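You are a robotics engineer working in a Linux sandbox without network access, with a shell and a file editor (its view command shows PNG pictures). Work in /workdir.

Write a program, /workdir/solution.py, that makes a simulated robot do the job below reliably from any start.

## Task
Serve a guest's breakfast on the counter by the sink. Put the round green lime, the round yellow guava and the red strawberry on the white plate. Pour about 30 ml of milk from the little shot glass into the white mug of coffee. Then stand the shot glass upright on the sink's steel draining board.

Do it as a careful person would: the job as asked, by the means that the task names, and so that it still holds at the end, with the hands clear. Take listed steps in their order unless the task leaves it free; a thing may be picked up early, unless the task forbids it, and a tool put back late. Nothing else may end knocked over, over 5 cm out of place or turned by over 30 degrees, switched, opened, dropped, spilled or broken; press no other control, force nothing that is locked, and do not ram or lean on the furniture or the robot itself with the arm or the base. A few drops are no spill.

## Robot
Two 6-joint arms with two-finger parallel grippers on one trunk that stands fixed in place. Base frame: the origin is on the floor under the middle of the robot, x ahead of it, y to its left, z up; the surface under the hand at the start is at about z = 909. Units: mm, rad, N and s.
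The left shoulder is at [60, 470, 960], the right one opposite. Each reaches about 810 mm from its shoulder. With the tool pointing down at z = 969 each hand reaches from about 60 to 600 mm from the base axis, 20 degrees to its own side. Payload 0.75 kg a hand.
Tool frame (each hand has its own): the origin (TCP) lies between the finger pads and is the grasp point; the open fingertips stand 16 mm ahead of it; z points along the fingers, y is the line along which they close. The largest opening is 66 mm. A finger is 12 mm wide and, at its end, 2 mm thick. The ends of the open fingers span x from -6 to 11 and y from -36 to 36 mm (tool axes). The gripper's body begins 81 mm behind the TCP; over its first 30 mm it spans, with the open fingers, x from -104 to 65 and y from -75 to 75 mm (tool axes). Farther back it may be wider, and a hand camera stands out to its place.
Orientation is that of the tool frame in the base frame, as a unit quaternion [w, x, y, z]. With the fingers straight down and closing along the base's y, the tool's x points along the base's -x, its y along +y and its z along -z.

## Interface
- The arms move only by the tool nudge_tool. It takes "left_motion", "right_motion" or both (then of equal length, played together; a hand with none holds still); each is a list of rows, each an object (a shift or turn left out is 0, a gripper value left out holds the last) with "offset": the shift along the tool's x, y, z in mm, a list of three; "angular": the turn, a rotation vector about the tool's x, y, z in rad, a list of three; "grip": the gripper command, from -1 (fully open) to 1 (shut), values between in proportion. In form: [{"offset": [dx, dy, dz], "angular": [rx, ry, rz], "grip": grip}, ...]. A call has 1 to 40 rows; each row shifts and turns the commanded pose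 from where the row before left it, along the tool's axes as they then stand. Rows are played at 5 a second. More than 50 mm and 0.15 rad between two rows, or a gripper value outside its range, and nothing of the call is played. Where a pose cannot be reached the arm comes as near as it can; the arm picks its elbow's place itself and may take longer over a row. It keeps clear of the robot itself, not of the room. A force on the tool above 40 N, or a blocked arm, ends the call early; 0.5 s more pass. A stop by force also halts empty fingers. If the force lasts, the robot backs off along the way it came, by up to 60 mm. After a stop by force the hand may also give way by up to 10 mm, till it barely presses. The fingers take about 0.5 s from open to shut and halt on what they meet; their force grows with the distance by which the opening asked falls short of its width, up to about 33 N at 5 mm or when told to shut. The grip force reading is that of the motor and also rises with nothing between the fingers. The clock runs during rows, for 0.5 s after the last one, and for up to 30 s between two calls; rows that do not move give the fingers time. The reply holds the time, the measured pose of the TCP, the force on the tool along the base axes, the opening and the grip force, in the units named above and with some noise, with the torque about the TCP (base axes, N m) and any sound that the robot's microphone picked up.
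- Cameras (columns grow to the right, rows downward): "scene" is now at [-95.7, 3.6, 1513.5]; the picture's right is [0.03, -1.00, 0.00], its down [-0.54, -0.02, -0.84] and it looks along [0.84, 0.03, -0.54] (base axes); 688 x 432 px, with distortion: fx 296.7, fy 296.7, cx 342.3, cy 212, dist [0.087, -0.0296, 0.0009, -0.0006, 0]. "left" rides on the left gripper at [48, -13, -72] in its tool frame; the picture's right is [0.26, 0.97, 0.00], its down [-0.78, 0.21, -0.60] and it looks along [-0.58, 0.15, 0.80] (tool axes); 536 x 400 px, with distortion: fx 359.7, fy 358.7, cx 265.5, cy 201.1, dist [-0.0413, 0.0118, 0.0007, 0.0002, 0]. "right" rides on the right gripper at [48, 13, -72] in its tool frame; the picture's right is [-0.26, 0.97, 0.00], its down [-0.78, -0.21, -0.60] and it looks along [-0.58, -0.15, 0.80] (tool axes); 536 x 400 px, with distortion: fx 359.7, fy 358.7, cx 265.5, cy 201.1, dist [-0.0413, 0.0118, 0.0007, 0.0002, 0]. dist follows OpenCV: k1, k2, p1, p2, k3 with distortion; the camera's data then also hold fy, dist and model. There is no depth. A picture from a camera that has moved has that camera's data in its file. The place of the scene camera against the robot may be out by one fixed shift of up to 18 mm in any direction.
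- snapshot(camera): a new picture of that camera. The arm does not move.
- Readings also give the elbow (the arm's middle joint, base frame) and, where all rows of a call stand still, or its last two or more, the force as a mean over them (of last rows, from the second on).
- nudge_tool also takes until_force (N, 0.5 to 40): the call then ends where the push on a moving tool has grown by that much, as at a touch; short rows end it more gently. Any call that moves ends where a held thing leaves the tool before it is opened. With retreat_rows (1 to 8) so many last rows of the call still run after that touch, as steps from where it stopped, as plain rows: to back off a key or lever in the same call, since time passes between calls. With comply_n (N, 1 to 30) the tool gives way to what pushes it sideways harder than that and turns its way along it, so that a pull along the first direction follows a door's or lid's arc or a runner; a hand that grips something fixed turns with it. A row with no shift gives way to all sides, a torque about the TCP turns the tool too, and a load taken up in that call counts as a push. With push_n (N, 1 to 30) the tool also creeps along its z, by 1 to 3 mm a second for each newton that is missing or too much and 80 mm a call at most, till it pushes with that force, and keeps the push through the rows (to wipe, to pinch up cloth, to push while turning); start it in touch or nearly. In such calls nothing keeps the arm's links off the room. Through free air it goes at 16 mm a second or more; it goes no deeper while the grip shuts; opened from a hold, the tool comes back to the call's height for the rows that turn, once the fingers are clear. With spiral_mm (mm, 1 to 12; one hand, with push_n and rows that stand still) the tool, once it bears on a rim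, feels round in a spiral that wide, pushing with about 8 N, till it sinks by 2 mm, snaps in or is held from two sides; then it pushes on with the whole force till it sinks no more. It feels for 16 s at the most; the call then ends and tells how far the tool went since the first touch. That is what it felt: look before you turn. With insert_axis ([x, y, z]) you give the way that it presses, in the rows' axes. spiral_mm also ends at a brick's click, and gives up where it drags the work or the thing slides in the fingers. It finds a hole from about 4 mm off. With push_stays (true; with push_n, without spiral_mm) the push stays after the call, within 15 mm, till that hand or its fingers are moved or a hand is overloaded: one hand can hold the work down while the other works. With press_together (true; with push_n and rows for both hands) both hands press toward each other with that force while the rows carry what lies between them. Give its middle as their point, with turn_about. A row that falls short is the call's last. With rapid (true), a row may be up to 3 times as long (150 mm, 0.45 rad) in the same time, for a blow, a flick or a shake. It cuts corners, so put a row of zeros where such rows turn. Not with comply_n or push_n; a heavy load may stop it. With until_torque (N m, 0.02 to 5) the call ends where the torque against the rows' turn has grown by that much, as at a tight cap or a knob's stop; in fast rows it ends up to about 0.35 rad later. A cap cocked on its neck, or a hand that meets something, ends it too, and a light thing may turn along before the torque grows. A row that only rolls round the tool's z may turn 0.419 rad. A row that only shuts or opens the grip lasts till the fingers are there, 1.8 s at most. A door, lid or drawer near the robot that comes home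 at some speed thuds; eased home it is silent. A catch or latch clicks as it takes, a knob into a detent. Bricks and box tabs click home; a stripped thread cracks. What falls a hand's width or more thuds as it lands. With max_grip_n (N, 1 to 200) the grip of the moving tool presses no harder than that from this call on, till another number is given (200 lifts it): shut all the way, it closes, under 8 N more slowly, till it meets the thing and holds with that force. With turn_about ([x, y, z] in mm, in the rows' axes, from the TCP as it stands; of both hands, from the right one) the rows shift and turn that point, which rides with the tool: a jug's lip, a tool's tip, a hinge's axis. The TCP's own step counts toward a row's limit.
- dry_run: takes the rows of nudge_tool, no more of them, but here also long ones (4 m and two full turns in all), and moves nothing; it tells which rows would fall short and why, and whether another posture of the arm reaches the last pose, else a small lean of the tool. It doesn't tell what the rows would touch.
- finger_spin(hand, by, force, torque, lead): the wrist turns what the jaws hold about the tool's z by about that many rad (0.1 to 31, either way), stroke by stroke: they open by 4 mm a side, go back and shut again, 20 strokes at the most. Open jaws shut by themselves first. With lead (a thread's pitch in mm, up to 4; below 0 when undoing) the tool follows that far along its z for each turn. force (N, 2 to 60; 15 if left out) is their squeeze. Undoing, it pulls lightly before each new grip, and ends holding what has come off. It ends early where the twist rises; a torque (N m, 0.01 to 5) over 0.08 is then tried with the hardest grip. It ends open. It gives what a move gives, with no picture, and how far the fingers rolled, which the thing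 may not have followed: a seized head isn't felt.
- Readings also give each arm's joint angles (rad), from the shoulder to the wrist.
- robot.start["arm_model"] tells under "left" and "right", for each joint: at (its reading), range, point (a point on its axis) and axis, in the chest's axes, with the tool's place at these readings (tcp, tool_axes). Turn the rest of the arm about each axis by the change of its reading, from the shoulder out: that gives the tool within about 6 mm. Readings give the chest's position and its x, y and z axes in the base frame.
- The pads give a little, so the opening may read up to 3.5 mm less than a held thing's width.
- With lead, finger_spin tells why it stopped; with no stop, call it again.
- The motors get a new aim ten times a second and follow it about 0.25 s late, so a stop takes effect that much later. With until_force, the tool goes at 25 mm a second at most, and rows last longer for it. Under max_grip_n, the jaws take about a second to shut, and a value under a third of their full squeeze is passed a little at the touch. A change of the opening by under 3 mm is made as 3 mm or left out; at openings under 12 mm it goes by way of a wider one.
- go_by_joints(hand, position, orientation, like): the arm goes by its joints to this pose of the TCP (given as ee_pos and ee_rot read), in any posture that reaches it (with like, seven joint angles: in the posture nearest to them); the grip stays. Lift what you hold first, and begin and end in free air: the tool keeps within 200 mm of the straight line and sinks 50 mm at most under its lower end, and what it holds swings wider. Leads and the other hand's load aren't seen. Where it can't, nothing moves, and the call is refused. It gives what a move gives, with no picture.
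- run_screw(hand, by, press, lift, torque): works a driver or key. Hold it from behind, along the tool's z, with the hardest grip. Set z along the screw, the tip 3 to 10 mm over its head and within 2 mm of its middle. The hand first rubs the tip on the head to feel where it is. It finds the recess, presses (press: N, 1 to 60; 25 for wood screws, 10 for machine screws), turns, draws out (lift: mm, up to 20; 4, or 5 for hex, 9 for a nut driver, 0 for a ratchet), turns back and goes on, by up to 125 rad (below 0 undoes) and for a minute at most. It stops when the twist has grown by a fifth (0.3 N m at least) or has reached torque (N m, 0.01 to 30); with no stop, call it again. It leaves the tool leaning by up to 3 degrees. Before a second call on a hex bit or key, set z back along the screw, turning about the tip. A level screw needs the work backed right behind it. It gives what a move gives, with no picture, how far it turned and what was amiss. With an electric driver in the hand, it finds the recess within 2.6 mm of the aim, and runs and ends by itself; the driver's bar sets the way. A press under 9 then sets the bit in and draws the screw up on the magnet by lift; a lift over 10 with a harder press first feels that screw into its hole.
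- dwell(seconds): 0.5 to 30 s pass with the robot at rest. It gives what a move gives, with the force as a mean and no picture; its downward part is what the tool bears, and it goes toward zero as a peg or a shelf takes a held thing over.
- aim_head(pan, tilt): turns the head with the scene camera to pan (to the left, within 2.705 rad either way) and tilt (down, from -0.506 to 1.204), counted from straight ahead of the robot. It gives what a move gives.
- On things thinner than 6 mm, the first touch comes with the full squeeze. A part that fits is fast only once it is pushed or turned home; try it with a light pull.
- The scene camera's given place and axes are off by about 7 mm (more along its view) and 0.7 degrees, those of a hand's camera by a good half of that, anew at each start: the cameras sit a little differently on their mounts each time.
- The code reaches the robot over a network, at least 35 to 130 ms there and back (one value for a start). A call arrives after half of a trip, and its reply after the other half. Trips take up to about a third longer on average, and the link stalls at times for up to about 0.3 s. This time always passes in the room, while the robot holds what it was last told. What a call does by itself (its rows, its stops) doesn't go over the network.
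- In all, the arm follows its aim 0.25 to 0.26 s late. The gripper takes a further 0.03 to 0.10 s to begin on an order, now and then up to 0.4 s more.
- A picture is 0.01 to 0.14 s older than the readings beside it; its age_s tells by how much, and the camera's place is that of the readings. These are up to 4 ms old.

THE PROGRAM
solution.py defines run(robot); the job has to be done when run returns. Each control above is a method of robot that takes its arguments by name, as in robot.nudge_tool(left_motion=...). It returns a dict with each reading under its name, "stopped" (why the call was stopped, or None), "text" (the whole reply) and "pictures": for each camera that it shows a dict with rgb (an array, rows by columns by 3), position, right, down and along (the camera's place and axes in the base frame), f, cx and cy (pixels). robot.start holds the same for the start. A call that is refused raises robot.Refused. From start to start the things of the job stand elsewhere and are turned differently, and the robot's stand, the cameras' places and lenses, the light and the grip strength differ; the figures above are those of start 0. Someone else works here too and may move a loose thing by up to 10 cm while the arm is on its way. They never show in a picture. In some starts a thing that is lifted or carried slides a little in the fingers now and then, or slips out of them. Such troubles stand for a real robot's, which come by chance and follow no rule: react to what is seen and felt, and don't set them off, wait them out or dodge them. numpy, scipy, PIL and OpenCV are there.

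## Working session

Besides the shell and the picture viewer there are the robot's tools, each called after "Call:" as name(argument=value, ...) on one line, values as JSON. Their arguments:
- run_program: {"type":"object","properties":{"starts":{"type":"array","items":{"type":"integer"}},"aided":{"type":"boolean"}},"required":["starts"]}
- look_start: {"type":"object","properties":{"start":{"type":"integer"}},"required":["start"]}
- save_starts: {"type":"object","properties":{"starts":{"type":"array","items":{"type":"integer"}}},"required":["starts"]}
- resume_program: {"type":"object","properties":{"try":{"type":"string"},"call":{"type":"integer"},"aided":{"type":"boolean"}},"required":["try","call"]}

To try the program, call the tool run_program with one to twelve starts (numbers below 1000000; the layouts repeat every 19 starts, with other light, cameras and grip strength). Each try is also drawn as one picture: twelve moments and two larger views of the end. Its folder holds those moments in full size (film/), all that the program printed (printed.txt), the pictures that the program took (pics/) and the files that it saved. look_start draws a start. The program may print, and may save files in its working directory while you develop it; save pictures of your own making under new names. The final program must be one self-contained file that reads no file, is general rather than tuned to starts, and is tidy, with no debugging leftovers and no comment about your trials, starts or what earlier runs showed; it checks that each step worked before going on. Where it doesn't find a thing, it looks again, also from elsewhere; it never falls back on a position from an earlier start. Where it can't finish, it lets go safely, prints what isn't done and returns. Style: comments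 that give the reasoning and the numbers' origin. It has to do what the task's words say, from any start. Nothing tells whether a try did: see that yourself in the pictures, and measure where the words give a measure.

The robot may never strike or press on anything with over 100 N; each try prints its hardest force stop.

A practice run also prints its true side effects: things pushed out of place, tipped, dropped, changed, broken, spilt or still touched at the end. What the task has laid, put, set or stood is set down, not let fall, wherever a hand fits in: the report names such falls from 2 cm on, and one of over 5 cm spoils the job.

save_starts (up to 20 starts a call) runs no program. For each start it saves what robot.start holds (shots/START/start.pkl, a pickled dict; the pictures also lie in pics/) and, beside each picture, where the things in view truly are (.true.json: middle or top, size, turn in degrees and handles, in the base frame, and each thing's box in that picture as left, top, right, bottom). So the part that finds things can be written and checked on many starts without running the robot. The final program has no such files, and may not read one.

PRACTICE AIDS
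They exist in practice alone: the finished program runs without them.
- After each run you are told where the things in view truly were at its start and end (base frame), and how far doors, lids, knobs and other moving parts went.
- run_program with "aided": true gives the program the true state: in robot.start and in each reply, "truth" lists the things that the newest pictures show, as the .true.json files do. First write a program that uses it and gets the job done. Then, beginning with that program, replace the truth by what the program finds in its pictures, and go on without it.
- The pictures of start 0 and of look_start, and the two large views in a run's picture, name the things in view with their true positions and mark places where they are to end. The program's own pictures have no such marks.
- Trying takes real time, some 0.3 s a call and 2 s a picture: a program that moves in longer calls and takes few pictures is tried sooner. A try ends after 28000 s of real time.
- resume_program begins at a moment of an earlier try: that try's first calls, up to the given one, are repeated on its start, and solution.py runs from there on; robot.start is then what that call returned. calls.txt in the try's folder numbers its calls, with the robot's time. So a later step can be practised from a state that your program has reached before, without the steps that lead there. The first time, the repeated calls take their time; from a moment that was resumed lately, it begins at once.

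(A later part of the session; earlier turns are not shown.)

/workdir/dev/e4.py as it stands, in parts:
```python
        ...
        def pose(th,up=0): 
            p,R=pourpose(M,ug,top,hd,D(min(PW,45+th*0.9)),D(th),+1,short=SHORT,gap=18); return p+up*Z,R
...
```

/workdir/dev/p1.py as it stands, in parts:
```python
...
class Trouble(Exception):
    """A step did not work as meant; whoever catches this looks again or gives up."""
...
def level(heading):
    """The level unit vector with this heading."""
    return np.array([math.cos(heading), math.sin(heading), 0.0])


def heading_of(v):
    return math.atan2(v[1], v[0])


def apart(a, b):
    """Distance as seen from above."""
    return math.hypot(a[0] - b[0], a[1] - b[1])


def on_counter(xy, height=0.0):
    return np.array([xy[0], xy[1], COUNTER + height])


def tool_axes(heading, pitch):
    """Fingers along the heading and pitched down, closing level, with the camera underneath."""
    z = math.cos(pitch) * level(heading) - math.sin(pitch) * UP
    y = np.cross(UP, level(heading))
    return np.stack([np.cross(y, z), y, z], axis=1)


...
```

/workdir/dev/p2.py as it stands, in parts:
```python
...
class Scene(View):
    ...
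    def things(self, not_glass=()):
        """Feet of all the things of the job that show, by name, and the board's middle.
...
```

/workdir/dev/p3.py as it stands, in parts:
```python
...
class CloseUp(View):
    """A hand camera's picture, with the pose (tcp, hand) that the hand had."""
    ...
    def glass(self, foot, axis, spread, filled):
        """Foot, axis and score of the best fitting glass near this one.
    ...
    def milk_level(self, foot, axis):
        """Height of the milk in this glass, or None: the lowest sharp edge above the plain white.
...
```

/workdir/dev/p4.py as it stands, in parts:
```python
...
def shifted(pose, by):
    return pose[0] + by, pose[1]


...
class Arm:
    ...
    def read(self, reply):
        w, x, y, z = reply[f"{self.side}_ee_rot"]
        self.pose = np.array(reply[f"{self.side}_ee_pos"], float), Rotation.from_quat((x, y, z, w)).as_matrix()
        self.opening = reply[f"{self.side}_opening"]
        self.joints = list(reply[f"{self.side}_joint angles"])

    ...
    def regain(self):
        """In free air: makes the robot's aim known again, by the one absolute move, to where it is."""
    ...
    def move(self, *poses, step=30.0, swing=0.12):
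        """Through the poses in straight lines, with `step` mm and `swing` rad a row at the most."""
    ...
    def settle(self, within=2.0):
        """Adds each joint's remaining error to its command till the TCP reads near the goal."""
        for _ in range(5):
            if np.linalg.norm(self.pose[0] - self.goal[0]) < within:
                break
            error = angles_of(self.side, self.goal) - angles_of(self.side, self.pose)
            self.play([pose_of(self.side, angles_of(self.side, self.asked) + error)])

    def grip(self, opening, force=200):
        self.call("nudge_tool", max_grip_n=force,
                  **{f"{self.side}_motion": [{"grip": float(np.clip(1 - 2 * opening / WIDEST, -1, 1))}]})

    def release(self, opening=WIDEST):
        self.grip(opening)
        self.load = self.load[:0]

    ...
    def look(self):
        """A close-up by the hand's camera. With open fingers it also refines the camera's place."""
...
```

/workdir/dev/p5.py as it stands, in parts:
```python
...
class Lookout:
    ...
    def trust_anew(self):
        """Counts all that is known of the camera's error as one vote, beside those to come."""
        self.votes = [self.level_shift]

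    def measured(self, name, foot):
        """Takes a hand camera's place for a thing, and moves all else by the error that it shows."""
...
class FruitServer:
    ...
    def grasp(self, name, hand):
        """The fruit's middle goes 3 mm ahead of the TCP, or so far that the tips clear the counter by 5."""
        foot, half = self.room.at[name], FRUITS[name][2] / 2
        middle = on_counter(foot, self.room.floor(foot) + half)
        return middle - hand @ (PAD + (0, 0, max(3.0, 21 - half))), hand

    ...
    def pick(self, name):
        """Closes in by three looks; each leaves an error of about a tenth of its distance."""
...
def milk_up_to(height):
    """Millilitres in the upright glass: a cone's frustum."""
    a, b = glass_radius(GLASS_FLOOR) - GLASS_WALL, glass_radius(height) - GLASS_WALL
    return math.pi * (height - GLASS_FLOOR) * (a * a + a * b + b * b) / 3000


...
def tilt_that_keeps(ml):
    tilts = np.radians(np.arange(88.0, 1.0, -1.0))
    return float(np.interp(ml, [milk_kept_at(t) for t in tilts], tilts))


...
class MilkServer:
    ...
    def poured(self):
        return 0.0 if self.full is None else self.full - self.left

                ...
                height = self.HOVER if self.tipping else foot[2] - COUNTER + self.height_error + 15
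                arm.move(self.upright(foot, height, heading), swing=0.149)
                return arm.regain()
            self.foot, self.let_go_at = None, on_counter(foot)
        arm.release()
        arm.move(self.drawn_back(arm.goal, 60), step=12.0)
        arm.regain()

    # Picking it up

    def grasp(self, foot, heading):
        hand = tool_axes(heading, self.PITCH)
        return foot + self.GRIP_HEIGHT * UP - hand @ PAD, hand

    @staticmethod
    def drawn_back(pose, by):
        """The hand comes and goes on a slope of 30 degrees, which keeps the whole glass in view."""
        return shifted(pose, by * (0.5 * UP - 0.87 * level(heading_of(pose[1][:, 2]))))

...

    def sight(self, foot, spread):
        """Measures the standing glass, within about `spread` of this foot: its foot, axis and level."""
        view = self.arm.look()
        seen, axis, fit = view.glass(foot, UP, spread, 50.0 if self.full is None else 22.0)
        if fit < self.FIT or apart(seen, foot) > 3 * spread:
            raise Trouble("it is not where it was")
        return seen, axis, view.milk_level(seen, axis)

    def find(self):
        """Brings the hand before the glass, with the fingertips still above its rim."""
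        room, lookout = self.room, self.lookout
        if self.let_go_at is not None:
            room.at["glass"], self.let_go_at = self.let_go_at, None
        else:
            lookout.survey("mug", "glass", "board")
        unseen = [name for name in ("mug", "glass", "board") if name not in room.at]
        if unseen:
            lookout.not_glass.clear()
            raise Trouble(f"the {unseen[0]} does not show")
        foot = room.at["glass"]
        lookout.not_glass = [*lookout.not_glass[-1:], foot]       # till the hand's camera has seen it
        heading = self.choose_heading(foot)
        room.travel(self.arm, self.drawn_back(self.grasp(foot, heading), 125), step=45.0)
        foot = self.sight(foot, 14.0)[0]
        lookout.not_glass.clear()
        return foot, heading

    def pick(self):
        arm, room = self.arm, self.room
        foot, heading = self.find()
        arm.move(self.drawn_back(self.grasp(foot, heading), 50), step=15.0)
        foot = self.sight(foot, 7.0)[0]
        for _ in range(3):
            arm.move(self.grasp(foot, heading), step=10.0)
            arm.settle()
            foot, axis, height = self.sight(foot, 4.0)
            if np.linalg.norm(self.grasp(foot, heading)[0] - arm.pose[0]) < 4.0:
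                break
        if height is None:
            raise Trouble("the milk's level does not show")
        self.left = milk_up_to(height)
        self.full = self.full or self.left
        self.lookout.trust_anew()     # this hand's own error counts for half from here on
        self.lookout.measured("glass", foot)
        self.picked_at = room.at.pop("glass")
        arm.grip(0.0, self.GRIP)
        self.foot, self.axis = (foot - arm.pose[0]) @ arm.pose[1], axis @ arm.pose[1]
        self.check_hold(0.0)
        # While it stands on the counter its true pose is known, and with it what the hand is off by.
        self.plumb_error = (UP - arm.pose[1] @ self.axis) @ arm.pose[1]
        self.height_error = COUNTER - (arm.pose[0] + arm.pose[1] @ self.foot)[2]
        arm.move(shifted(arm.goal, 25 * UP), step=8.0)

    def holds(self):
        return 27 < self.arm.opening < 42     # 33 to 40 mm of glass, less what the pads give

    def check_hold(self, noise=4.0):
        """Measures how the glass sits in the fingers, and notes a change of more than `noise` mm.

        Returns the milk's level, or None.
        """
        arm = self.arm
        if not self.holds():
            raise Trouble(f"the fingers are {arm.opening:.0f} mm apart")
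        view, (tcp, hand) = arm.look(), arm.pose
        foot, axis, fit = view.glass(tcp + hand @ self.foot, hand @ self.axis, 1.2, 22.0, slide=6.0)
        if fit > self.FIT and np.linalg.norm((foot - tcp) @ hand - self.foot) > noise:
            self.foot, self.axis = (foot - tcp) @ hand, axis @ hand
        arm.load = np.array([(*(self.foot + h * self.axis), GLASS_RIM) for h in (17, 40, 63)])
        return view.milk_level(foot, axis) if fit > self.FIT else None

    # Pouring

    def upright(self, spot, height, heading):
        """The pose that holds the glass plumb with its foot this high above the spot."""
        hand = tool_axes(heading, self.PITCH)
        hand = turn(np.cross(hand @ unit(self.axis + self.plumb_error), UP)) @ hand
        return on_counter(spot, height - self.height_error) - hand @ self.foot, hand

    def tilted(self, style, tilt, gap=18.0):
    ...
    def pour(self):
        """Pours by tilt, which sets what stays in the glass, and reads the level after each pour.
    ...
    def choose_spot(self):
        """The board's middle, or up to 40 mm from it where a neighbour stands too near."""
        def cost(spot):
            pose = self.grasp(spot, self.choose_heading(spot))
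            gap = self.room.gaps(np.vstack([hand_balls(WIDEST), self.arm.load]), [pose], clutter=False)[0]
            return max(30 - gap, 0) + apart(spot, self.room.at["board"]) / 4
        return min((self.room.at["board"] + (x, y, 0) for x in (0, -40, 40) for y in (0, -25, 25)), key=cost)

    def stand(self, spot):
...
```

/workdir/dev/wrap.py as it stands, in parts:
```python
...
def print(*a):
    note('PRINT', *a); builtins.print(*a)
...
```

```bash
cd /workdir; sed -n 295,320p dev/p5.py; cat dev/wrap.py dev/rv.py dev/tslid.py dev/thold.py dev/tplan.py dev/tcall.py
```

```text
def evenly(poses, swing):
    """Poses along `poses`, as few as keep each turn between them within `swing`, equally spaced."""
    turns = np.cumsum([0.0] + [np.linalg.norm(turn_of(a[1].T @ b[1])) for a, b in zip(poses, poses[1:])])
    result = []
    for angle in np.linspace(0, turns[-1], math.ceil(turns[-1] / swing) + 1):
        i = min(int(np.searchsorted(turns, angle, side="right")) - 1, len(poses) - 2)
        share = (angle - turns[i]) / max(turns[i + 1] - turns[i], 1e-9)
        (a, hand_a), (b, hand_b) = poses[i], poses[i + 1]
        result.append((a + share * (b - a), hand_a @ turn(share * turn_of(hand_a.T @ hand_b))))
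    return result


class MilkServer:
    WANTED, CLOSE_ENOUGH = 30.0, 2.5  # ml; a level is read to about 1 ml
    PITCH = math.radians(45)          # of the fingers; the hand's camera then looks level at the glass
    GRIP_HEIGHT, GRIP = 40.0, 20      # mm above the foot, where the camera sees all the milk; N
    HOVER = MUG_HEIGHT + 25           # the foot's height over the mug between pours
    FIT = 0.5                         # a glass fits with 0.55 to 0.75, other white things with less
    TRIES = 8

    def __init__(self, arm, room, lookout):
        self.arm, self.room, self.lookout = arm, room, lookout
        self.foot = self.axis = None  # of the held glass, in the tool frame
        self.plumb_error, self.height_error = np.zeros(3), 0.0

# ===== development wrapper =====
import pickle, traceback, time as _time, builtins
LOG = []
TRUTH = {}
NOTES = []
def _truth(o):
    names = {'side plate': 'plate', 'coffee mug': 'mug', 'shot glass': 'glass', 'draining board': 'board'}
    for t in o.get('truth') or []:
        if t['name'] == 'side plate' and 'top' not in t: continue
        if 'centre' not in t and 'top' not in t: continue
        n = names.get(t['name'], t['name']); p = np.array(t.get('centre', t.get('top')), float)
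        if n == 'mug': p -= 19 * level(math.radians(t['yaw']))
        if n in ('mug', 'plate', 'glass', *FRUITS) and n in TRUTH and apart(p, TRUTH[n]) > 12 and not any(len(a.load) for a in ARMS if (a.side == 'left') == (n == 'glass') and n not in ('mug', 'plate')):
            note('MOVED', n, TRUTH[n].round(), p.round())
        TRUTH[n] = p
        if n == 'glass': TRUTH['tilt'] = t.get('tilt')
def note(*a):
    s = ' '.join(str(np.round(x, 1).tolist()).replace(', ', ',') if isinstance(x, (np.ndarray, float)) else str(x) for x in a)
    NOTES.append(f'{len(LOG):3d} {s}')
def print(*a):
    note('PRINT', *a); builtins.print(*a)
class Proxy:
    def __init__(s, r): s._r = r; s.start = r.start; s.Refused = r.Refused; _truth(r.start); s.arms = []
    def __getattr__(s, name):
        def f(**kw):
            o = getattr(s._r, name)(**kw); _truth(o)
            keep = {k: v for k, v in o.items() if k not in ('text',)}
            LOG.append(dict(name=name, kw=kw, out=keep, text=o['text'] if o['stopped'] or 'sound' in o['text'] or 'heard' in o['text'] else '', truth=dict(TRUTH),
                            arms={a.side: dict(asked=a.asked, goal=a.goal, pose=a.pose, shift=a.camera_shift, opening=a.opening, drag=a.drag, white=a.white) for a in ARMS}))
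            if LOG[-1]['text']: note('TEXT', o['stopped'], *[l for l in o['text'].split('\n') if 'sound' in l or 'heard' in l])
            return o
        return f
ARMS = []; MILK = []
def _spy(cls, name, after):
    old = getattr(cls, name)
    def new(self, *a, **k):
        r = old(self, *a, **k); after(self, r, *a, **k); return r
    setattr(cls, name, new)
def _err(n, p): return (p - TRUTH[n])[:2] if n in TRUTH else p[:2]
_spy(Arm, '__init__', lambda s, r, *a: ARMS.append(s))
_spy(MilkServer, '__init__', lambda s, r, *a: MILK.append(s))
_spy(Lookout, 'survey', lambda s, r, *a: note('survey', *[x for n, p in s.room.at.items() for x in (n[:2], _err(n, p).round().astype(int))]))
FITS = []
def _fit(kind):
    def f(s, r, *a, **k):
        FITS.append(dict(kind=kind, call=len(LOG) - 1, args=a, kw=k, result=r, tcp=s.tcp, hand=s.hand, eye=s.eye))
        if kind == 'fruit': note('see', a[0], *(('err', _err(a[0], r[0]), 'size', float(r[2])) if r else ('NONE',)))
        if kind == 'glass': note('glass err', _err('glass', r[0] + 40 * r[1]), float(r[0][2] + 40 - TRUTH['glass'][2]) if 'glass' in TRUTH else '', 'tool', (r[0] - s.tcp) @ s.hand, 'axis', np.degrees(r[1][:2]), 'fit %.2f' % r[2], 'tilt', TRUTH.get('tilt'))
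        if kind == 'milk_level': NOTES[-1] += ' level %s' % r
    return f
for _k in ('fruit', 'glass', 'milk_level'): _spy(CloseUp, _k, _fit(_k))
_spy(Arm, 'grip', lambda s, r, *a: note('grip', s.side, '%.0f' % a[0], s.opening, 'tcp', s.pose[0], 'off', s.pose[0] - s.goal[0], 'F', np.round(LOG[-1]['out'][s.side + '_ft_force'])) if a[0] < 66 else 0)
_spy(FruitServer, 'sag', lambda s, r, n: note('sag', float(r), 'true', float((s.arm.pose[0] + s.arm.pose[1] @ s.arm.load[0, :3])[2] - TRUTH[n][2]) if n in TRUTH else ''))
_spy(MilkServer, 'tip', lambda s, r, t: note('tip', math.degrees(s.style[0]), s.style[1], math.degrees(s.style[2]), 'tilt', math.degrees(t), 'mug err', _err('mug', s.room.at['mug'])))
def _wait(s, r, t):
    m = MILK[0] if MILK else None
    if t == 0.8 and TRUTH:
        s.robot.snapshot(camera='scene'); up = s.pose[1] @ unit(m.axis + m.plumb_error); way = level(heading_of(up))
        mid = s.pose[0] + s.pose[1] @ m.foot + 40 * up; tilt = math.acos(up[2])
        lip = TRUTH['glass'] + 40 * up + GLASS_RIM * (math.cos(tilt) * way - math.sin(tilt) * UP) - on_counter(TRUTH['mug'], MUG_HEIGHT)
        note('LIP along %.1f across %.1f up %.1f' % (lip @ way, lip @ np.cross(UP, way), lip[2]), 'read-true', mid - TRUTH['glass'], 'tilt read', math.degrees(tilt), 'true', TRUTH['tilt'])
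_spy(Arm, 'wait', _wait)
_spy(Scene, 'mug', lambda s, r: note('scene mug', 'None' if r is None else _err('mug', r)) if np.isnan(s.white).any() else 0)
_spy(Scene, 'plate', lambda s, r, *a: note('scene plate', 'None' if r is None else _err('plate', r)) if np.isnan(s.white).any() else 0)
_run = run
def run(robot):
    try: _run(Proxy(robot))
    except Exception: note(traceback.format_exc()); builtins.print(traceback.format_exc()[-600:])
    finally:
        pickle.dump((LOG, FITS), open('log.pkl', 'wb')); open('notes.txt', 'w').write('\n'.join(NOTES) + '\n')
"""helpers to revisit logged runs"""
import sys
_argv=sys.argv; exec(open('dev/tscene.py').read().split("if __name__")[0]); exec(''.join(open(f'dev/p{i}.py').read() for i in (3,4,5)))
import pickle
def rundir(run):
    r,_,s=str(run).partition('.'); return sorted(glob.glob(f'runs/{int(r):03d}_start{s or chr(42)}'))[0]
WH={}
def load(run):
    d=rundir(run); L,F=pickle.load(open(d+'/log.pkl','rb'))[:2]; s=d.split('start')[1]
    for side in ('left','right'):
        if 'white' in L[0]['arms'].get(side,{}): WH[side]=L[0]['arms'][side]['white']; continue
        st=pickle.load(open(f'shots/{s}/start.pkl','rb')); w,x,y,z=st[side+'_ee_rot']
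        WH[side]=CloseUp(st['pictures'][side],np.array(st[side+'_ee_pos']),Rotation.from_quat((x,y,z,w)).as_matrix()).camera_white(66)
    return L,F
def closeup(L,i):
    e=L[i]; side=e['kw']['camera']; a=L[min(i+1,len(L)-1)]['arms'][side]
    return CloseUp(e['out']['pictures'][side],*e['arms'][side]['pose'],a['shift'],WH[side])
def bgr(V,k=1): return cv2.resize(V.rgb.astype(np.uint8)[...,::-1],None,fx=k,fy=k,interpolation=cv2.INTER_CUBIC)
def dots(im,V,pts,k=1,col=(0,0,255),r=1):
    for u in V.project(pts): cv2.circle(im,tuple(((u+.5)*k-.5).round().astype(int)),r,col,-1)
def sheet(ims,cols,out='pics/a.png'):
    h=max(i.shape[0] for i in ims); w=max(i.shape[1] for i in ims)
    ims=[cv2.copyMakeBorder(i,0,h-i.shape[0],0,w-i.shape[1],0) for i in ims]; ims+=[ims[0]*0]*(-len(ims)%cols)
    cv2.imwrite(out,np.vstack([np.hstack(ims[i:i+cols]) for i in range(0,len(ims),cols)]))
def label(im,t):
    im=np.ascontiguousarray(im); cv2.putText(im,t,(3,14),0,0.5,(0,0,0),3); cv2.putText(im,t,(3,14),0,0.5,(0,255,255),1); return im
exec(open('dev/rv.py').read())
L,F=load('8.5'); V0=closeup(L,74); P0=L[74]['out']['pictures']['left']; tcp0,H0=L[74]['arms']['left']['pose']; mount=((np.array(P0['position'])-tcp0)@H0,H0.T@View(P0).axes); sh=L[75]['arms']['left']['shift']
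def frompng(f):
    j=json.load(open(f.replace('.png','.json'))); P=dict(P0); P.update({k:j[k] for k in('position','right','down','along')}); P['rgb']=cv2.imread(f)[...,::-1]
    V=View(P); H=V.axes@mount[1].T; return CloseUp(P,V.eye-H@mount[0],H,sh,WH['left'])
ims=[]; foot=np.array([42.1,0.2,36.0]); axis=unit(np.array([-.707,0,-.707]))
for f in sorted(glob.glob('runs/011_start5/pics/*left.png'))[-4:]+sorted(glob.glob('runs/009_start5/pics/*left.png'))[-2:-1]:
    V=frompng(f); im=bgr(V)
    for sp,col in (((1.2,1,4,.05,.03),(0,0,255)),((4,1,14,.25,.03),(255,0,0))):
        t0=time.time(); g,a,fit=V.glass(V.tcp+V.hand@foot,V.hand@axis,sp,50.)
        print(f[-12:],((g-V.tcp)@V.hand).round(1),'tilt %.1f'%math.degrees(math.acos(a[2])),'mid',(g+40*a).round(),'fit %.2f'%fit,V.milk_level(g,a),'%.1fs'%(time.time()-t0))
        for z in (GLASS_FLOOR,40,GLASS_HEIGHT): dots(im,V,V.facing(g[None],arc(glass_radius(z)-0.6,z,n=16),a)[0],1,col,2)
    ims.append(im[::-1,::-1][:,100:450])
sheet(ims,5)
exec(open('dev/rv.py').read())
for run in sys.argv[1:]:
    L,F=load(run); held=None; print(run,WH['left'].round())
    for f in F:
        if f['kind']!='glass': continue
        V=closeup(L,f['call']); op=L[f['call']]['arms']['left']['opening']; t0=time.time()
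        if op>60:
            foot,axis,fit=V.glass(*f['args']); held=((foot-V.tcp)@V.hand,axis@V.hand); extra=''
            if f['args'][2]>5:
                extra='false '+' '.join('%.2f'%V.glass(f['args'][0]+d*level(h),UP,f['args'][2],50.)[2] for d,h in((70,0.6),(70,-2.5),(90,-1.5),(90,-1),(60,2.2)))
        else:
            foot,axis,fit=V.glass(V.tcp+V.hand@held[0],V.hand@held[1],1.2,22.,5.0); extra=''
        h,sc,_=V.level_scores(foot,axis); lev=V.milk_level(foot,axis); below=sc[h<lev-3]
        print(' ',f['call'],'op%d'%op,'tool',((foot-V.tcp)@V.hand).round(1),(axis@V.hand).round(2),'fit %.2f'%fit,'lev',lev,'%.2f below %.2f max %.2f'%(sc[h==lev][0],below.max() if len(below) else 0,sc.max()),extra)
exec(open('dev/tscene.py').read().split("if __name__")[0]); exec(''.join(open(f'dev/p{i}.py').read() for i in (3,4,5)))
class Fake:
    class Refused(Exception): pass
    def __init__(s,d): s.start=d
for s in (map(int,sys.argv[1:]) if len(sys.argv)>1 else range(19)):
    d=pickle.load(open(f'shots/{s}/start.pkl','rb')); R=Fake(d); room=Room(); L,Rt=Arm(R,'left'),Arm(R,'right'); T=truths(s); t0=time.time()
    S=Scene(d['pictures']['scene']); F=S.things(); sh=np.mean([on_counter(T[k])-F[k] for k in F],0); S=Scene(d['pictures']['scene'],sh)
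    room.at={k:on_counter(T[k]) for k in F}; room.bottles=[on_counter(T['board'])+o for o in((95,-88,0),(102,-163,0))]; room.handle=[math.radians(T['mug_yaw'])]
    F=S.things(); room.clutter=S.clutter([(F['plate'],PLATE_RADIUS+3,PLATE_HEIGHT)]+[(F[n],FRUITS[n][0]/2+2,FRUITS[n][2]) for n in FRUITS])
    fs=FruitServer(Rt,room,None); out=[]
    for n in FRUITS:
        h=fs.choose_grasp(n,math.radians(T[n+'_yaw'])); p=fs.grasp(n,room.at[n],h)
        out.append('%s sw%d p%d skew%d gap%d st%.2f'%(n[:2],math.degrees(heading_of(np.cross(h[:,1],UP))-Rt.heading_to(p[0])),math.degrees(math.asin(min(1,-h[2,2]))),math.degrees(math.asin(abs(h[:,1]@level(math.radians(T[n+'_yaw']))))),room.gaps(hand_balls(66),[p],[n])[0],strain('right',[p,shifted(p,h@fs.FAR)])))
    m=MilkServer(L,room,None); g=room.at['glass']; hd=m.choose_heading(g); p=m.grasp(g,hd); ps=[m.drawn_back(p,b) for b in(0,25,50,75,100)]
    out.append('| glass sw%d gap%d st%.2f'%(math.degrees(hd-L.heading_to(g)),room.gaps(hand_balls(66),ps,['glass'],False).min(),strain('left',ps)))
    m.foot,m.axis=(g-p[0])@p[1],UP@p[1]; m.plumb_error=0; m.height_error=0; L.opening=34; L.load=np.array([(*(m.foot+h*m.axis),20) for h in(17,40,63)]); del room.at['glass']
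    st=m.choose_pour(); hd,se,nod=st; print(np.degrees(nod),[round(angles_of('left',m.tilted(st,t))[2],2) for t in np.radians((0,15,30,50,65,80))],round(angles_of('left',m.upright(room.at['mug'],m.HOVER,hd))[2],2)); ps=[m.tilted(st,t) for t in np.radians(range(0,81,10))]
    out.append('pour sw%d %d gap%d handmug%d st%.2f'%(math.degrees(hd-L.heading_to(room.at['mug'])),se,room.gaps(L.balls(),ps,['mug'],False).min(),room.gaps(hand_balls(34),ps,[],False).min(),strain('left',ps)))
    b=room.at['board']; hd=m.choose_heading(b); p=m.grasp(b,hd); out.append('board sw%d gap%d st%.2f'%(math.degrees(hd-L.heading_to(b)),room.gaps(hand_balls(66),[p],[],False).min(),strain('left',[p])))
    print(s,*out)
print([(t,round(milk_kept_at(math.radians(t)),1)) for t in range(10,90,5)],milk_up_to(70),milk_up_to(37.75))
exec(open('dev/rv.py').read())
L,F=load(sys.argv[1]); side=sys.argv[2]
for i in range(int(sys.argv[3]),int(sys.argv[4])):
    e=L[i]; o=e['out']; rows=e['kw'].get(side+'_motion',[])
    if side+'_ee_pos' not in o: print(i,e['name'],e['kw']); continue
    print(i,e['name'][:6],len(rows),{k:v for k,v in e['kw'].items() if 'motion' not in k and k not in('like','orientation','position')},'t%.1f'%o['t'],o[side+'_ee_pos'],'goal',e['arms'][side]['goal'][0].round(),'F',o[side+'_ft_force'],'op',o[side+'_opening'],'gf',o[side+'_grip_force'],o['stopped'] or '')
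    if o['stopped']:
        print(e['text'][:900]); H=e['arms'][side]['pose'][1]; print([(H@r['offset']).round().tolist() for r in rows if 'offset' in r])
```

```bash
cd /workdir; ls runs/008_start6 runs/011_start5; cat runs/008_start6/notes.txt | tail -80; cat runs/011_start5/notes.txt; cat dev/e5.py
```

```text
runs/008_start6:
calls.txt
film
film.png
log.pkl
notes.txt
pics
printed.txt
solution.py

runs/011_start5:
calls.txt
film
film.png
pics
printed.txt
solution.py
  5 survey mu [0,6] pl [-5,9] gl [-7,7] bo [-3,5] li [-5,6] gu [-8,10] st [-8,8]
  7 see lime err [3.6,-7.2] size 40.8
  9 see lime err [2.2,-4.1] size 41.8
 11 see lime err [1.1,-1.8] size 43.3
 12 grip right 0 37.2 tcp [386.6,-392.9,943.5] off [-1.5,-0.5,-3.0] F [0.0,0.0,5.0]
 15 scene plate [-1.5,4.5]
 16 see lime err [1.4,-1.3] size 41.9
 16 sag -1.2 true -0.7
 23 grip right 48 48.2 tcp [438.7,-160.7,955.0] off [1.2,1.0,0.5] F [-3.0,-2.0,-9.0]
 28 survey mu [2,2] pl [-2,4] gl [-4,2] bo [0,1] li [-1,1] gu [-6,6] st [-5,4]
 30 see guava err [1.7,-5.3] size 47.8
 32 see guava err [2.1,-1.4] size 45.5
 34 see guava err [1.8,0.4] size 47.6
 35 grip right 0 39.1 tcp [457.0,-368.3,944.3] off [-0.2,0.1,-4.7] F [-1.0,1.0,5.0]
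 38 scene plate [1.5,0.0]
 39 see guava err [1.7,1.2] size 45.9
 39 sag -1.7 true 0.6
 41 grip right 50 50.5 tcp [470.9,-212.8,952.7] off [-0.5,-0.5,-2.6] F [-8.0,-5.0,-3.0]
 46 survey mu [5,-3] pl [1,1] gl [6,-3] bo [3,-3] li [2,-4] gu [-1,1] st [-1,0]
 48 see strawberry err [-0.2,-7.3] size 32.1
 50 see strawberry err [0.5,-2.7] size 32.1
 57 see strawberry err [0.7,-1.1] size 32.6
 59 see strawberry err [1.0,-0.8] size 32.7
 60 grip right 0 27.9 tcp [450.7,-464.7,940.1] off [-0.5,-0.2,-3.9] F [-0.0,-0.0,4.0]
 63 scene plate [1.0,4.5]
 64 see strawberry err [-0.7,1.2] size 30.7
 64 sag 1.0 true 0.2
 66 grip right 40 39.8 tcp [416.4,-218.5,950.6] off [0.3,-0.3,-2.3] F [-2.0,-2.0,-1.0]
 71 survey mu [7,-3] pl [2,0] gl [1,-2] bo [4,-3] li [3,-4] gu [2,-1] st [2,-2]
 73 survey mu [7,-3] pl [2,0] gl [1,-2] bo [4,-3] li [3,-4] gu [2,-1] st [2,-2]
 75 glass err [6.3,-2.0] -7.8 tool [2.6,0.6,154.9] axis [1.1,-0.7] fit 0.69 tilt 0 level 69.25
 77 glass err [5.2,2.3] -4.1 tool [15.7,3.3,72.0] axis [-1.4,1.1] fit 0.68 tilt 0 level 70.0
 79 glass err [5.8,2.3] -2.9 tool [32.3,-0.9,24.3] axis [1.2,-1.7] fit 0.66 tilt 0 level 69.5
 81 glass err [5.8,2.6] -2.5 tool [30.8,-0.7,28.2] axis [-0.0,0.0] fit 0.64 tilt 0 level 69.75
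 82 grip left 0 33.5 tcp [390.2,12.7,963.1] off [1.1,1.0,0.9] F [7.0,-10.0,0.0]
 83 glass err [5.8,3.0] -3.0 tool [31.7,0.1,29.3] axis [0.7,-0.3] fit 0.69 tilt 1 level 70.25
 91 glass err [4.0,2.5] -3.0 tool [31.7,-0.5,28.3] axis [2.0,-1.2] fit 0.67 tilt 1 level 71.0
 92 scene mug [9.0,-0.2]
 95 LIP along -4.0 across 4.7 up 24.2 read-true [2.8,2.7,-5.1] tilt read 70.9 true 72
 97 tip -49.6 1 -5.0 tilt 72.2 mug err [9.3,-0.3]
 98 glass err [4.8,2.1] -2.6 tool [30.9,-0.3,29.0] axis [3.2,-1.3] fit 0.73 tilt 2 level 35.75
104 glass err [4.9,2.3] -2.7 tool [31.1,0.3,29.5] axis [1.8,0.6] fit 0.73 tilt 1 level 36.25
105 scene mug [9.0,-0.2]
108 LIP along -3.6 across 3.6 up 22.2 read-true [2.7,3.4,-5.8] tilt read 73.5 true 75
110 tip -49.6 1 -5.0 tilt 75.1 mug err [9.3,-0.3]
111 glass err [4.3,2.1] -2.7 tool [30.7,-0.4,29.3] axis [3.1,-1.0] fit 0.73 tilt 2 level 30.75
113 glass err [8.5,0.5] -5.7 tool [32.6,-0.2,32.3] axis [0.0,-0.4] fit 0.54 tilt 2 level 32.5
121 grip left 38 38.5 tcp [517.6,235.6,961.8] off [-0.5,2.3,-2.3] F [-5.0,3.0,-2.0]
124 glass err [1.4,2.7] -2.5 tool [17.7,-1.0,101.6] axis [-1.9,-0.4] fit 0.65 tilt 0 level 31.5
127 survey mu [9,0] pl [5,2] bo [7,-1] li [6,-2] gu [5,2] st [5,1]
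127 PRINT Breakfast is served, with 30 ml of milk in the coffee.
import numpy as np
from scipy.spatial.transform import Rotation
DZ = 14.0
def show(o):
    for t in o.get("truth") or []:
        if t["name"] == "shot glass": print("  glass", t["centre"], "tilt", t["tilt"], t["foot_top_z"])
def run(robot):
    w, x, y, z = robot.nudge_tool(left_motion=[{}])["left_ee_rot"]; H = Rotation.from_quat((x, y, z, w)).as_matrix()
    up = lambda d, n: robot.nudge_tool(left_motion=[{"offset": (np.array([0, 0, d]) @ H).tolist()}] * n)
    up(DZ + 12, 1); print(up(-12, 1)["left_ee_pos"])
    o = robot.nudge_tool(left_motion=[{"grip": 1}], max_grip_n=20)
    robot.snapshot(camera="left")
    for d, n in ((10., 4), (15., 6), (0., 10)):
        o = up(d, n)
        print(o["t"], o["left_ee_pos"], o["left_opening"], o["left_grip_force"], o["stopped"])
        show(robot.snapshot(camera="left"))
        if o["stopped"]: break
    robot.dwell(seconds=1.0); show(robot.snapshot(camera="scene"))cat: runs/011_start5/notes.txt: No such file or directory
```

```bash
cd /workdir; cp -r dev dev_old2; python3 - <<'EOF'
s=open('dev/p5.py').read()
i=s.index('class MilkServer:'); j=s.index('    # Picking it up')
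s=s[:i]+'''class MilkServer:
    WANTED, CLOSE_ENOUGH = 30.0, 2.5  # ml; a level is read to about 1 ml
    PITCH = math.radians(45)          # of the fingers; the hand's camera then looks level at the glass
    # Above the full glass's centre of mass at about 37 mm, so that it hangs plumb if the grip gives.
    GRIP_HEIGHT, GRIP = 50.0, 20      # mm above the foot; N
    HOVER = MUG_HEIGHT + 25           # the foot's height over the mug between pours
    FIT = 0.48                        # a glass fits with 0.55 to 0.75, other white things with less
    # Spreads for CloseUp.glass: round a firm hold, and round one where it has slid down or swung.
    FIRM, SLID = (1.2, 1.0, 4.0, 0.05, 0.03), (4.0, 1.0, 14.0, 0.25, 0.03)
    TRIES = 8

    def __init__(self, arm, room, lookout):
        self.arm, self.room, self.lookout = arm, room, lookout
        self.foot = self.axis = None  # of the held glass, in the tool frame
        self.plumb_error, self.height_error = np.zeros(3), 0.0
        self.picked_at = self.let_go_at = None
        self.left, self.poured = None, 0.0        # ml in the glass and in the coffee
        self.style = None             # of pouring: see `tilted`
        self.unread_tilt = None       # of the last pour, till the level has been read after it
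        self.tilt_error = math.radians(1)         # the milk heaps up a little at the lip
        self.tipping = self.loose = self.stands = False
        self.doubts = 0               # how often the glass could not be made out in the fingers

    def enough(self):
        return self.poured > self.WANTED - self.CLOSE_ENOUGH

    def serve(self):
        """Picks, pours and stands the glass, going on from where it is after each trouble."""
        for tries_left in range(self.TRIES, 0, -1):
            try:
                if tries_left < self.TRIES:
                    self.recover()
                if self.foot is None:
                    self.pick()
                if tries_left > 2:    # the last tries are kept for standing the glass, poured or not
                    self.pour()
                self.stand(self.choose_spot())
                self.stands = True
                return
            except Trouble as trouble:
                print(f"Trying again with the glass: {trouble}.")
        self.loose = True
        self.recover()

    def recover(self):
        """Rights the glass if the hand still has it, and sets a loose one down for a new grip."""
        arm = self.arm
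        if self.foot is not None:
            foot = arm.goal[0] + arm.goal[1] @ self.foot
            if self.holds():
                height = self.HOVER if self.tipping else foot[2] - COUNTER + self.height_error + 10
                arm.move(self.upright(foot, height, heading_of(arm.goal[1][:, 2])), swing=0.149)
                self.tipping = False
                arm.regain()
                if self.loose:
                    self.stand(self.picked_at)
                return
            self.foot, self.let_go_at = None, on_counter(foot)
            arm.move(shifted(arm.goal, 30 * UP), step=12.0)       # opening here could brush its rim
        arm.release()
        arm.move(self.drawn_back(arm.goal, 60), step=12.0)
        arm.regain()

'''+s[j:]
i=s.index('    def sight(self, foot, spread):'); j=s.index('    def find(self):')
s=s[:i]+'''    def filled(self):
        """The height up to which there is surely milk, for telling the glass from other things."""
        return 50.0 if self.poured == 0 and self.unread_tilt is None else 22.0

    def sight(self, foot, spread):
        """Measures the standing glass, within about `spread` of this foot: its foot, axis and level."""
        view = self.arm.look()
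        seen, axis, fit = view.glass(foot, UP, (spread, spread, 4.0, 0.06, 0.06), self.filled())
        if fit < self.FIT or apart(seen, foot) > 3 * spread:
            raise Trouble("it is not where it was")
        return seen, axis, view.milk_level(seen, axis)

'''+s[j:]
i=s.index('    def pick(self):'); j=s.index('    # Pouring')
s=s[:i]+'''    def pick(self):
        arm, room = self.arm, self.room
        foot, heading = self.find()
        arm.move(self.drawn_back(self.grasp(foot, heading), 50), step=15.0)
        foot, _, height = self.sight(foot, 7.0)
        heights = [height]
        for _ in range(3):
            arm.move(self.grasp(foot, heading), step=10.0)
            arm.settle()
            foot, axis, height = self.sight(foot, 4.0)
            heights.append(height)
            if np.linalg.norm(self.grasp(foot, heading)[0] - arm.pose[0]) < 4.0:
                break
        heights = [height for height in heights if height is not None]
        if not heights:
            raise Trouble("the milk's level does not show")
        self.note_level(np.median(heights))
        self.lookout.trust_anew()     # this hand's own error counts for half from here on
        self.lookout.measured("glass", foot)
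        self.picked_at = room.at.pop("glass")
        arm.grip(0.0, self.GRIP)
        self.note_hold(foot, axis)
        self.loose = False
        self.check_hold(0.0)          # the closing fingers have centred it
        # While it stands on the counter its true pose is known, and with it what the hand is off by.
        self.plumb_error = (UP - arm.pose[1] @ self.axis) @ arm.pose[1]
        self.height_error = COUNTER - (arm.pose[0] + arm.pose[1] @ self.foot)[2]
        arm.move(shifted(arm.goal, 25 * UP), step=8.0)
        self.check_hold()

    def holds(self):
        return 27 < self.arm.opening < 42     # 33 to 40 mm of glass, less what the pads give

    def note_hold(self, foot, axis):
        tcp, hand = self.arm.pose
        self.foot, self.axis = (foot - tcp) @ hand, axis @ hand
        self.arm.load = np.array([(*(self.foot + h * self.axis), GLASS_RIM) for h in (17, 40, 63)])

    def check_hold(self, noise=4.0):
        """Measures how the glass sits in the fingers, and notes a change of more than `noise` mm.

        Returns the milk's level, or None. Held 10 mm or 10 degrees from where it was taken, or not
        to be made out there, the glass counts as loose. The third such doubt is put down to the light.
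        """
        arm = self.arm
        if not self.holds():
            raise Trouble(f"the fingers are {arm.opening:.0f} mm apart")
        view, (tcp, hand) = arm.look(), arm.pose
        was = tcp + hand @ self.foot, hand @ self.axis
        foot, axis, fit = view.glass(*was, self.FIRM, self.filled())
        if fit < self.FIT + 0.07:
            other = view.glass(*was, self.SLID, self.filled())
            foot, axis, fit = other if other[2] > fit + 0.04 else (foot, axis, fit)
        if fit < self.FIT:
            self.doubts += 1
            self.loose |= self.doubts < 3
        elif np.linalg.norm(foot - was[0]) > noise:
            self.note_hold(foot, axis)
            self.loose |= (abs((tcp - foot) @ axis - self.GRIP_HEIGHT) > 10
                           or axis @ hand @ tool_axes(0.0, self.PITCH)[2] < math.cos(math.radians(10)))
        return view.milk_level(foot, axis) if fit > self.FIT else None

    def note_level(self, height):
        """Books a reading of the level. Only what a pour has taken from it counts as poured."""
        left = milk_up_to(height)
        if self.unread_tilt is not None:
            self.poured += self.left - left
            self.tilt_error = float(np.clip(self.unread_tilt - tilt_that_keeps(left), -0.1, 0.17))
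        self.left, self.unread_tilt = left, None

'''+s[j:]
open('dev/p5.py','w').write(s)
EOF
grep -n "def pour" -A 60 dev/p5.py | head -5
```

```text
572:    def pour(self):
573-        """Pours by tilt, which sets what stays in the glass, and reads the level after each pour.
574-
575-        The hand may be 4 degrees off, or 4 ml, so the first pour aims 3 ml short. What it leaves
576-        tells the tilt's error, and the next makes up the rest.
```

```bash
cd /workdir; python3 dev/tcall.py 8.6 left 110 125; for s in 7 8; do tail -12 runs/008_start$s/notes.txt | cut -c1-150; done
```

```text
110 snapshot {'camera': 'left'}
111 nudge_ 22 {} t135.4 [518.5, 231.9, 984.2] goal [518. 233. 988.] F [1.3, -0.8, 5.9] op 31.2 gf 18.1 
112 snapshot {'camera': 'left'}
113 nudge_ 3 {} t136.8 [518.3, 232.4, 965.8] goal [518. 233. 970.] F [1.4, 0.0, 6.2] op 30.5 gf 16.5 
114 nudge_ 1 {} t137.6 [518.1, 233.6, 962.9] goal [518. 233. 970.] F [8.5, -6.4, 3.4] op 30.5 gf 16.2 
115 nudge_ 1 {} t138.4 [518.6, 234.9, 962.8] goal [518. 233. 970.] F [12.1, -5.1, -2.2] op 30.5 gf 16.5 
116 nudge_ 1 {} t139.1 [517.8, 234.4, 962.9] goal [518. 233. 970.] F [6.1, -4.2, -7.8] op 30.5 gf 16.9 
117 nudge_ 1 {} t140.1 [517.8, 233.7, 970.4] goal [518. 233. 970.] F [7.3, -3.4, -5.8] op 30.4 gf 16.9 
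118 nudge_ 1 {} t140.9 [517.3, 235.6, 962.8] goal [518. 233. 967.] F [-12.4, 7.6, 0.5] op 30.5 gf 16.5 
119 nudge_ 1 {} t141.7 [517.8, 235.3, 962.4] goal [518. 233. 964.] F [-4.4, 4.2, 6.5] op 30.5 gf 16.6 
120 nudge_ 1 {'max_grip_n': 200} t143.5 [517.6, 235.6, 961.8] goal [518. 233. 964.] F [-4.9, 3.4, -2.5] op 38.5 gf 0.0 
121 nudge_ 1 {'max_grip_n': 200} t145.3 [517.2, 235.8, 961.5] goal [518. 233. 964.] F [-5.0, 3.4, -2.2] op 65.9 gf 0.0 
122 nudge_ 7 {} t147.2 [456.8, 265.7, 1005.5] goal [ 456.  265. 1004.] F [12.6, -8.0, -2.0] op 65.9 gf 0.1 
123 snapshot {'camera': 'left'}
124 nudge_ 8 {} t149.8 [301.2, 469.2, 1164.9] goal [ 300.  470. 1160.] F [-8.7, -0.6, -11.4] op 65.9 gf 0.1 
 92 tip -50.2 1 5.0 tilt 72.2 mug err [-3.9,-3.4]
 93 glass err [-0.5,-6.1] 1.7 tool [34.2,0.9,27.8] axis [-1.3,-0.1] fit 0.65 tilt 3 level 40.0
 95 glass err [-0.4,-6.2] 1.9 tool [34.5,1.3,27.4] axis [-1.2,-0.8] fit 0.65 tilt 3 level 40.0
 96 scene mug [-4.7,-3.4]
 99 LIP along 3.9 across -3.3 up 30.1 read-true [-4.9,-6.4,-2.2] tilt read 77.5 true 75
101 tip -50.2 1 5.0 tilt 77.5 mug err [-3.9,-3.4]
102 glass err [-0.5,-6.2] 1.5 tool [33.7,1.8,27.5] axis [-2.6,-1.5] fit 0.62 tilt 3 level 30.0
104 glass err [-0.6,-5.6] 3.2 tool [34.1,-0.5,27.5] axis [-2.2,-0.5] fit 0.64 tilt 3 level 30.25
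108 grip left 40 40.3 tcp [457.4,331.1,969.1] off [-0.1,1.0,-0.3] F [-0.0,0.0,3.0]
111 glass err [1.6,-4.6] 3.7 tool [11.2,0.7,105.6] axis [-2.7,-3.1] fit 0.59 tilt 0 level 31.0
114 survey mu [-5,-5] pl [-3,0] bo [-5,-4] li [-1,-1] gu [-4,-1] st [-3,-1]
114 PRINT Breakfast is served, with 30 ml of milk in the coffee.
108 tip -40.6 1 -5.0 tilt 72.2 mug err [1.5,-1.2]
109 glass err [-1.1,-6.3] 4.4 tool [30.6,3.0,30.3] axis [-4.9,-1.9] fit 0.62 tilt 0 level 43.25
112 glass err [-1.3,-6.4] 4.2 tool [30.2,3.0,30.9] axis [-5.6,-0.4] fit 0.69 tilt 0 level 43.5
113 scene mug [0.7,-0.3]
116 LIP along -1.6 across -7.1 up 24.0 read-true [-4.8,-8.7,2.4] tilt read 78.9 true 76
118 tip -40.6 1 -5.0 tilt 79.5 mug err [1.5,-1.2]
119 glass err [-0.5,-6.9] 3.9 tool [30.0,2.5,30.9] axis [-5.0,-0.6] fit 0.66 tilt 0 level 29.0
121 glass err [-0.4,-3.2] 5.6 tool [30.9,1.8,31.1] axis [-4.3,-1.7] fit 0.62 tilt 1 level 29.0
129 grip left 40 40.4 tcp [601.9,330.1,971.3] off [-0.6,0.5,-4.1] F [-9.0,1.0,2.0]
132 glass err [-1.0,-2.9] 8.9 tool [11.1,0.6,105.4] axis [-2.7,-1.9] fit 0.65 tilt 0 level 28.5
135 survey mu [2,-2] pl [1,0] gl [-296,-42] bo [-7,-4] li [-1,-1] gu [1,0] st [4,1]
135 PRINT Breakfast is served, with 31 ml of milk in the coffee.
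```

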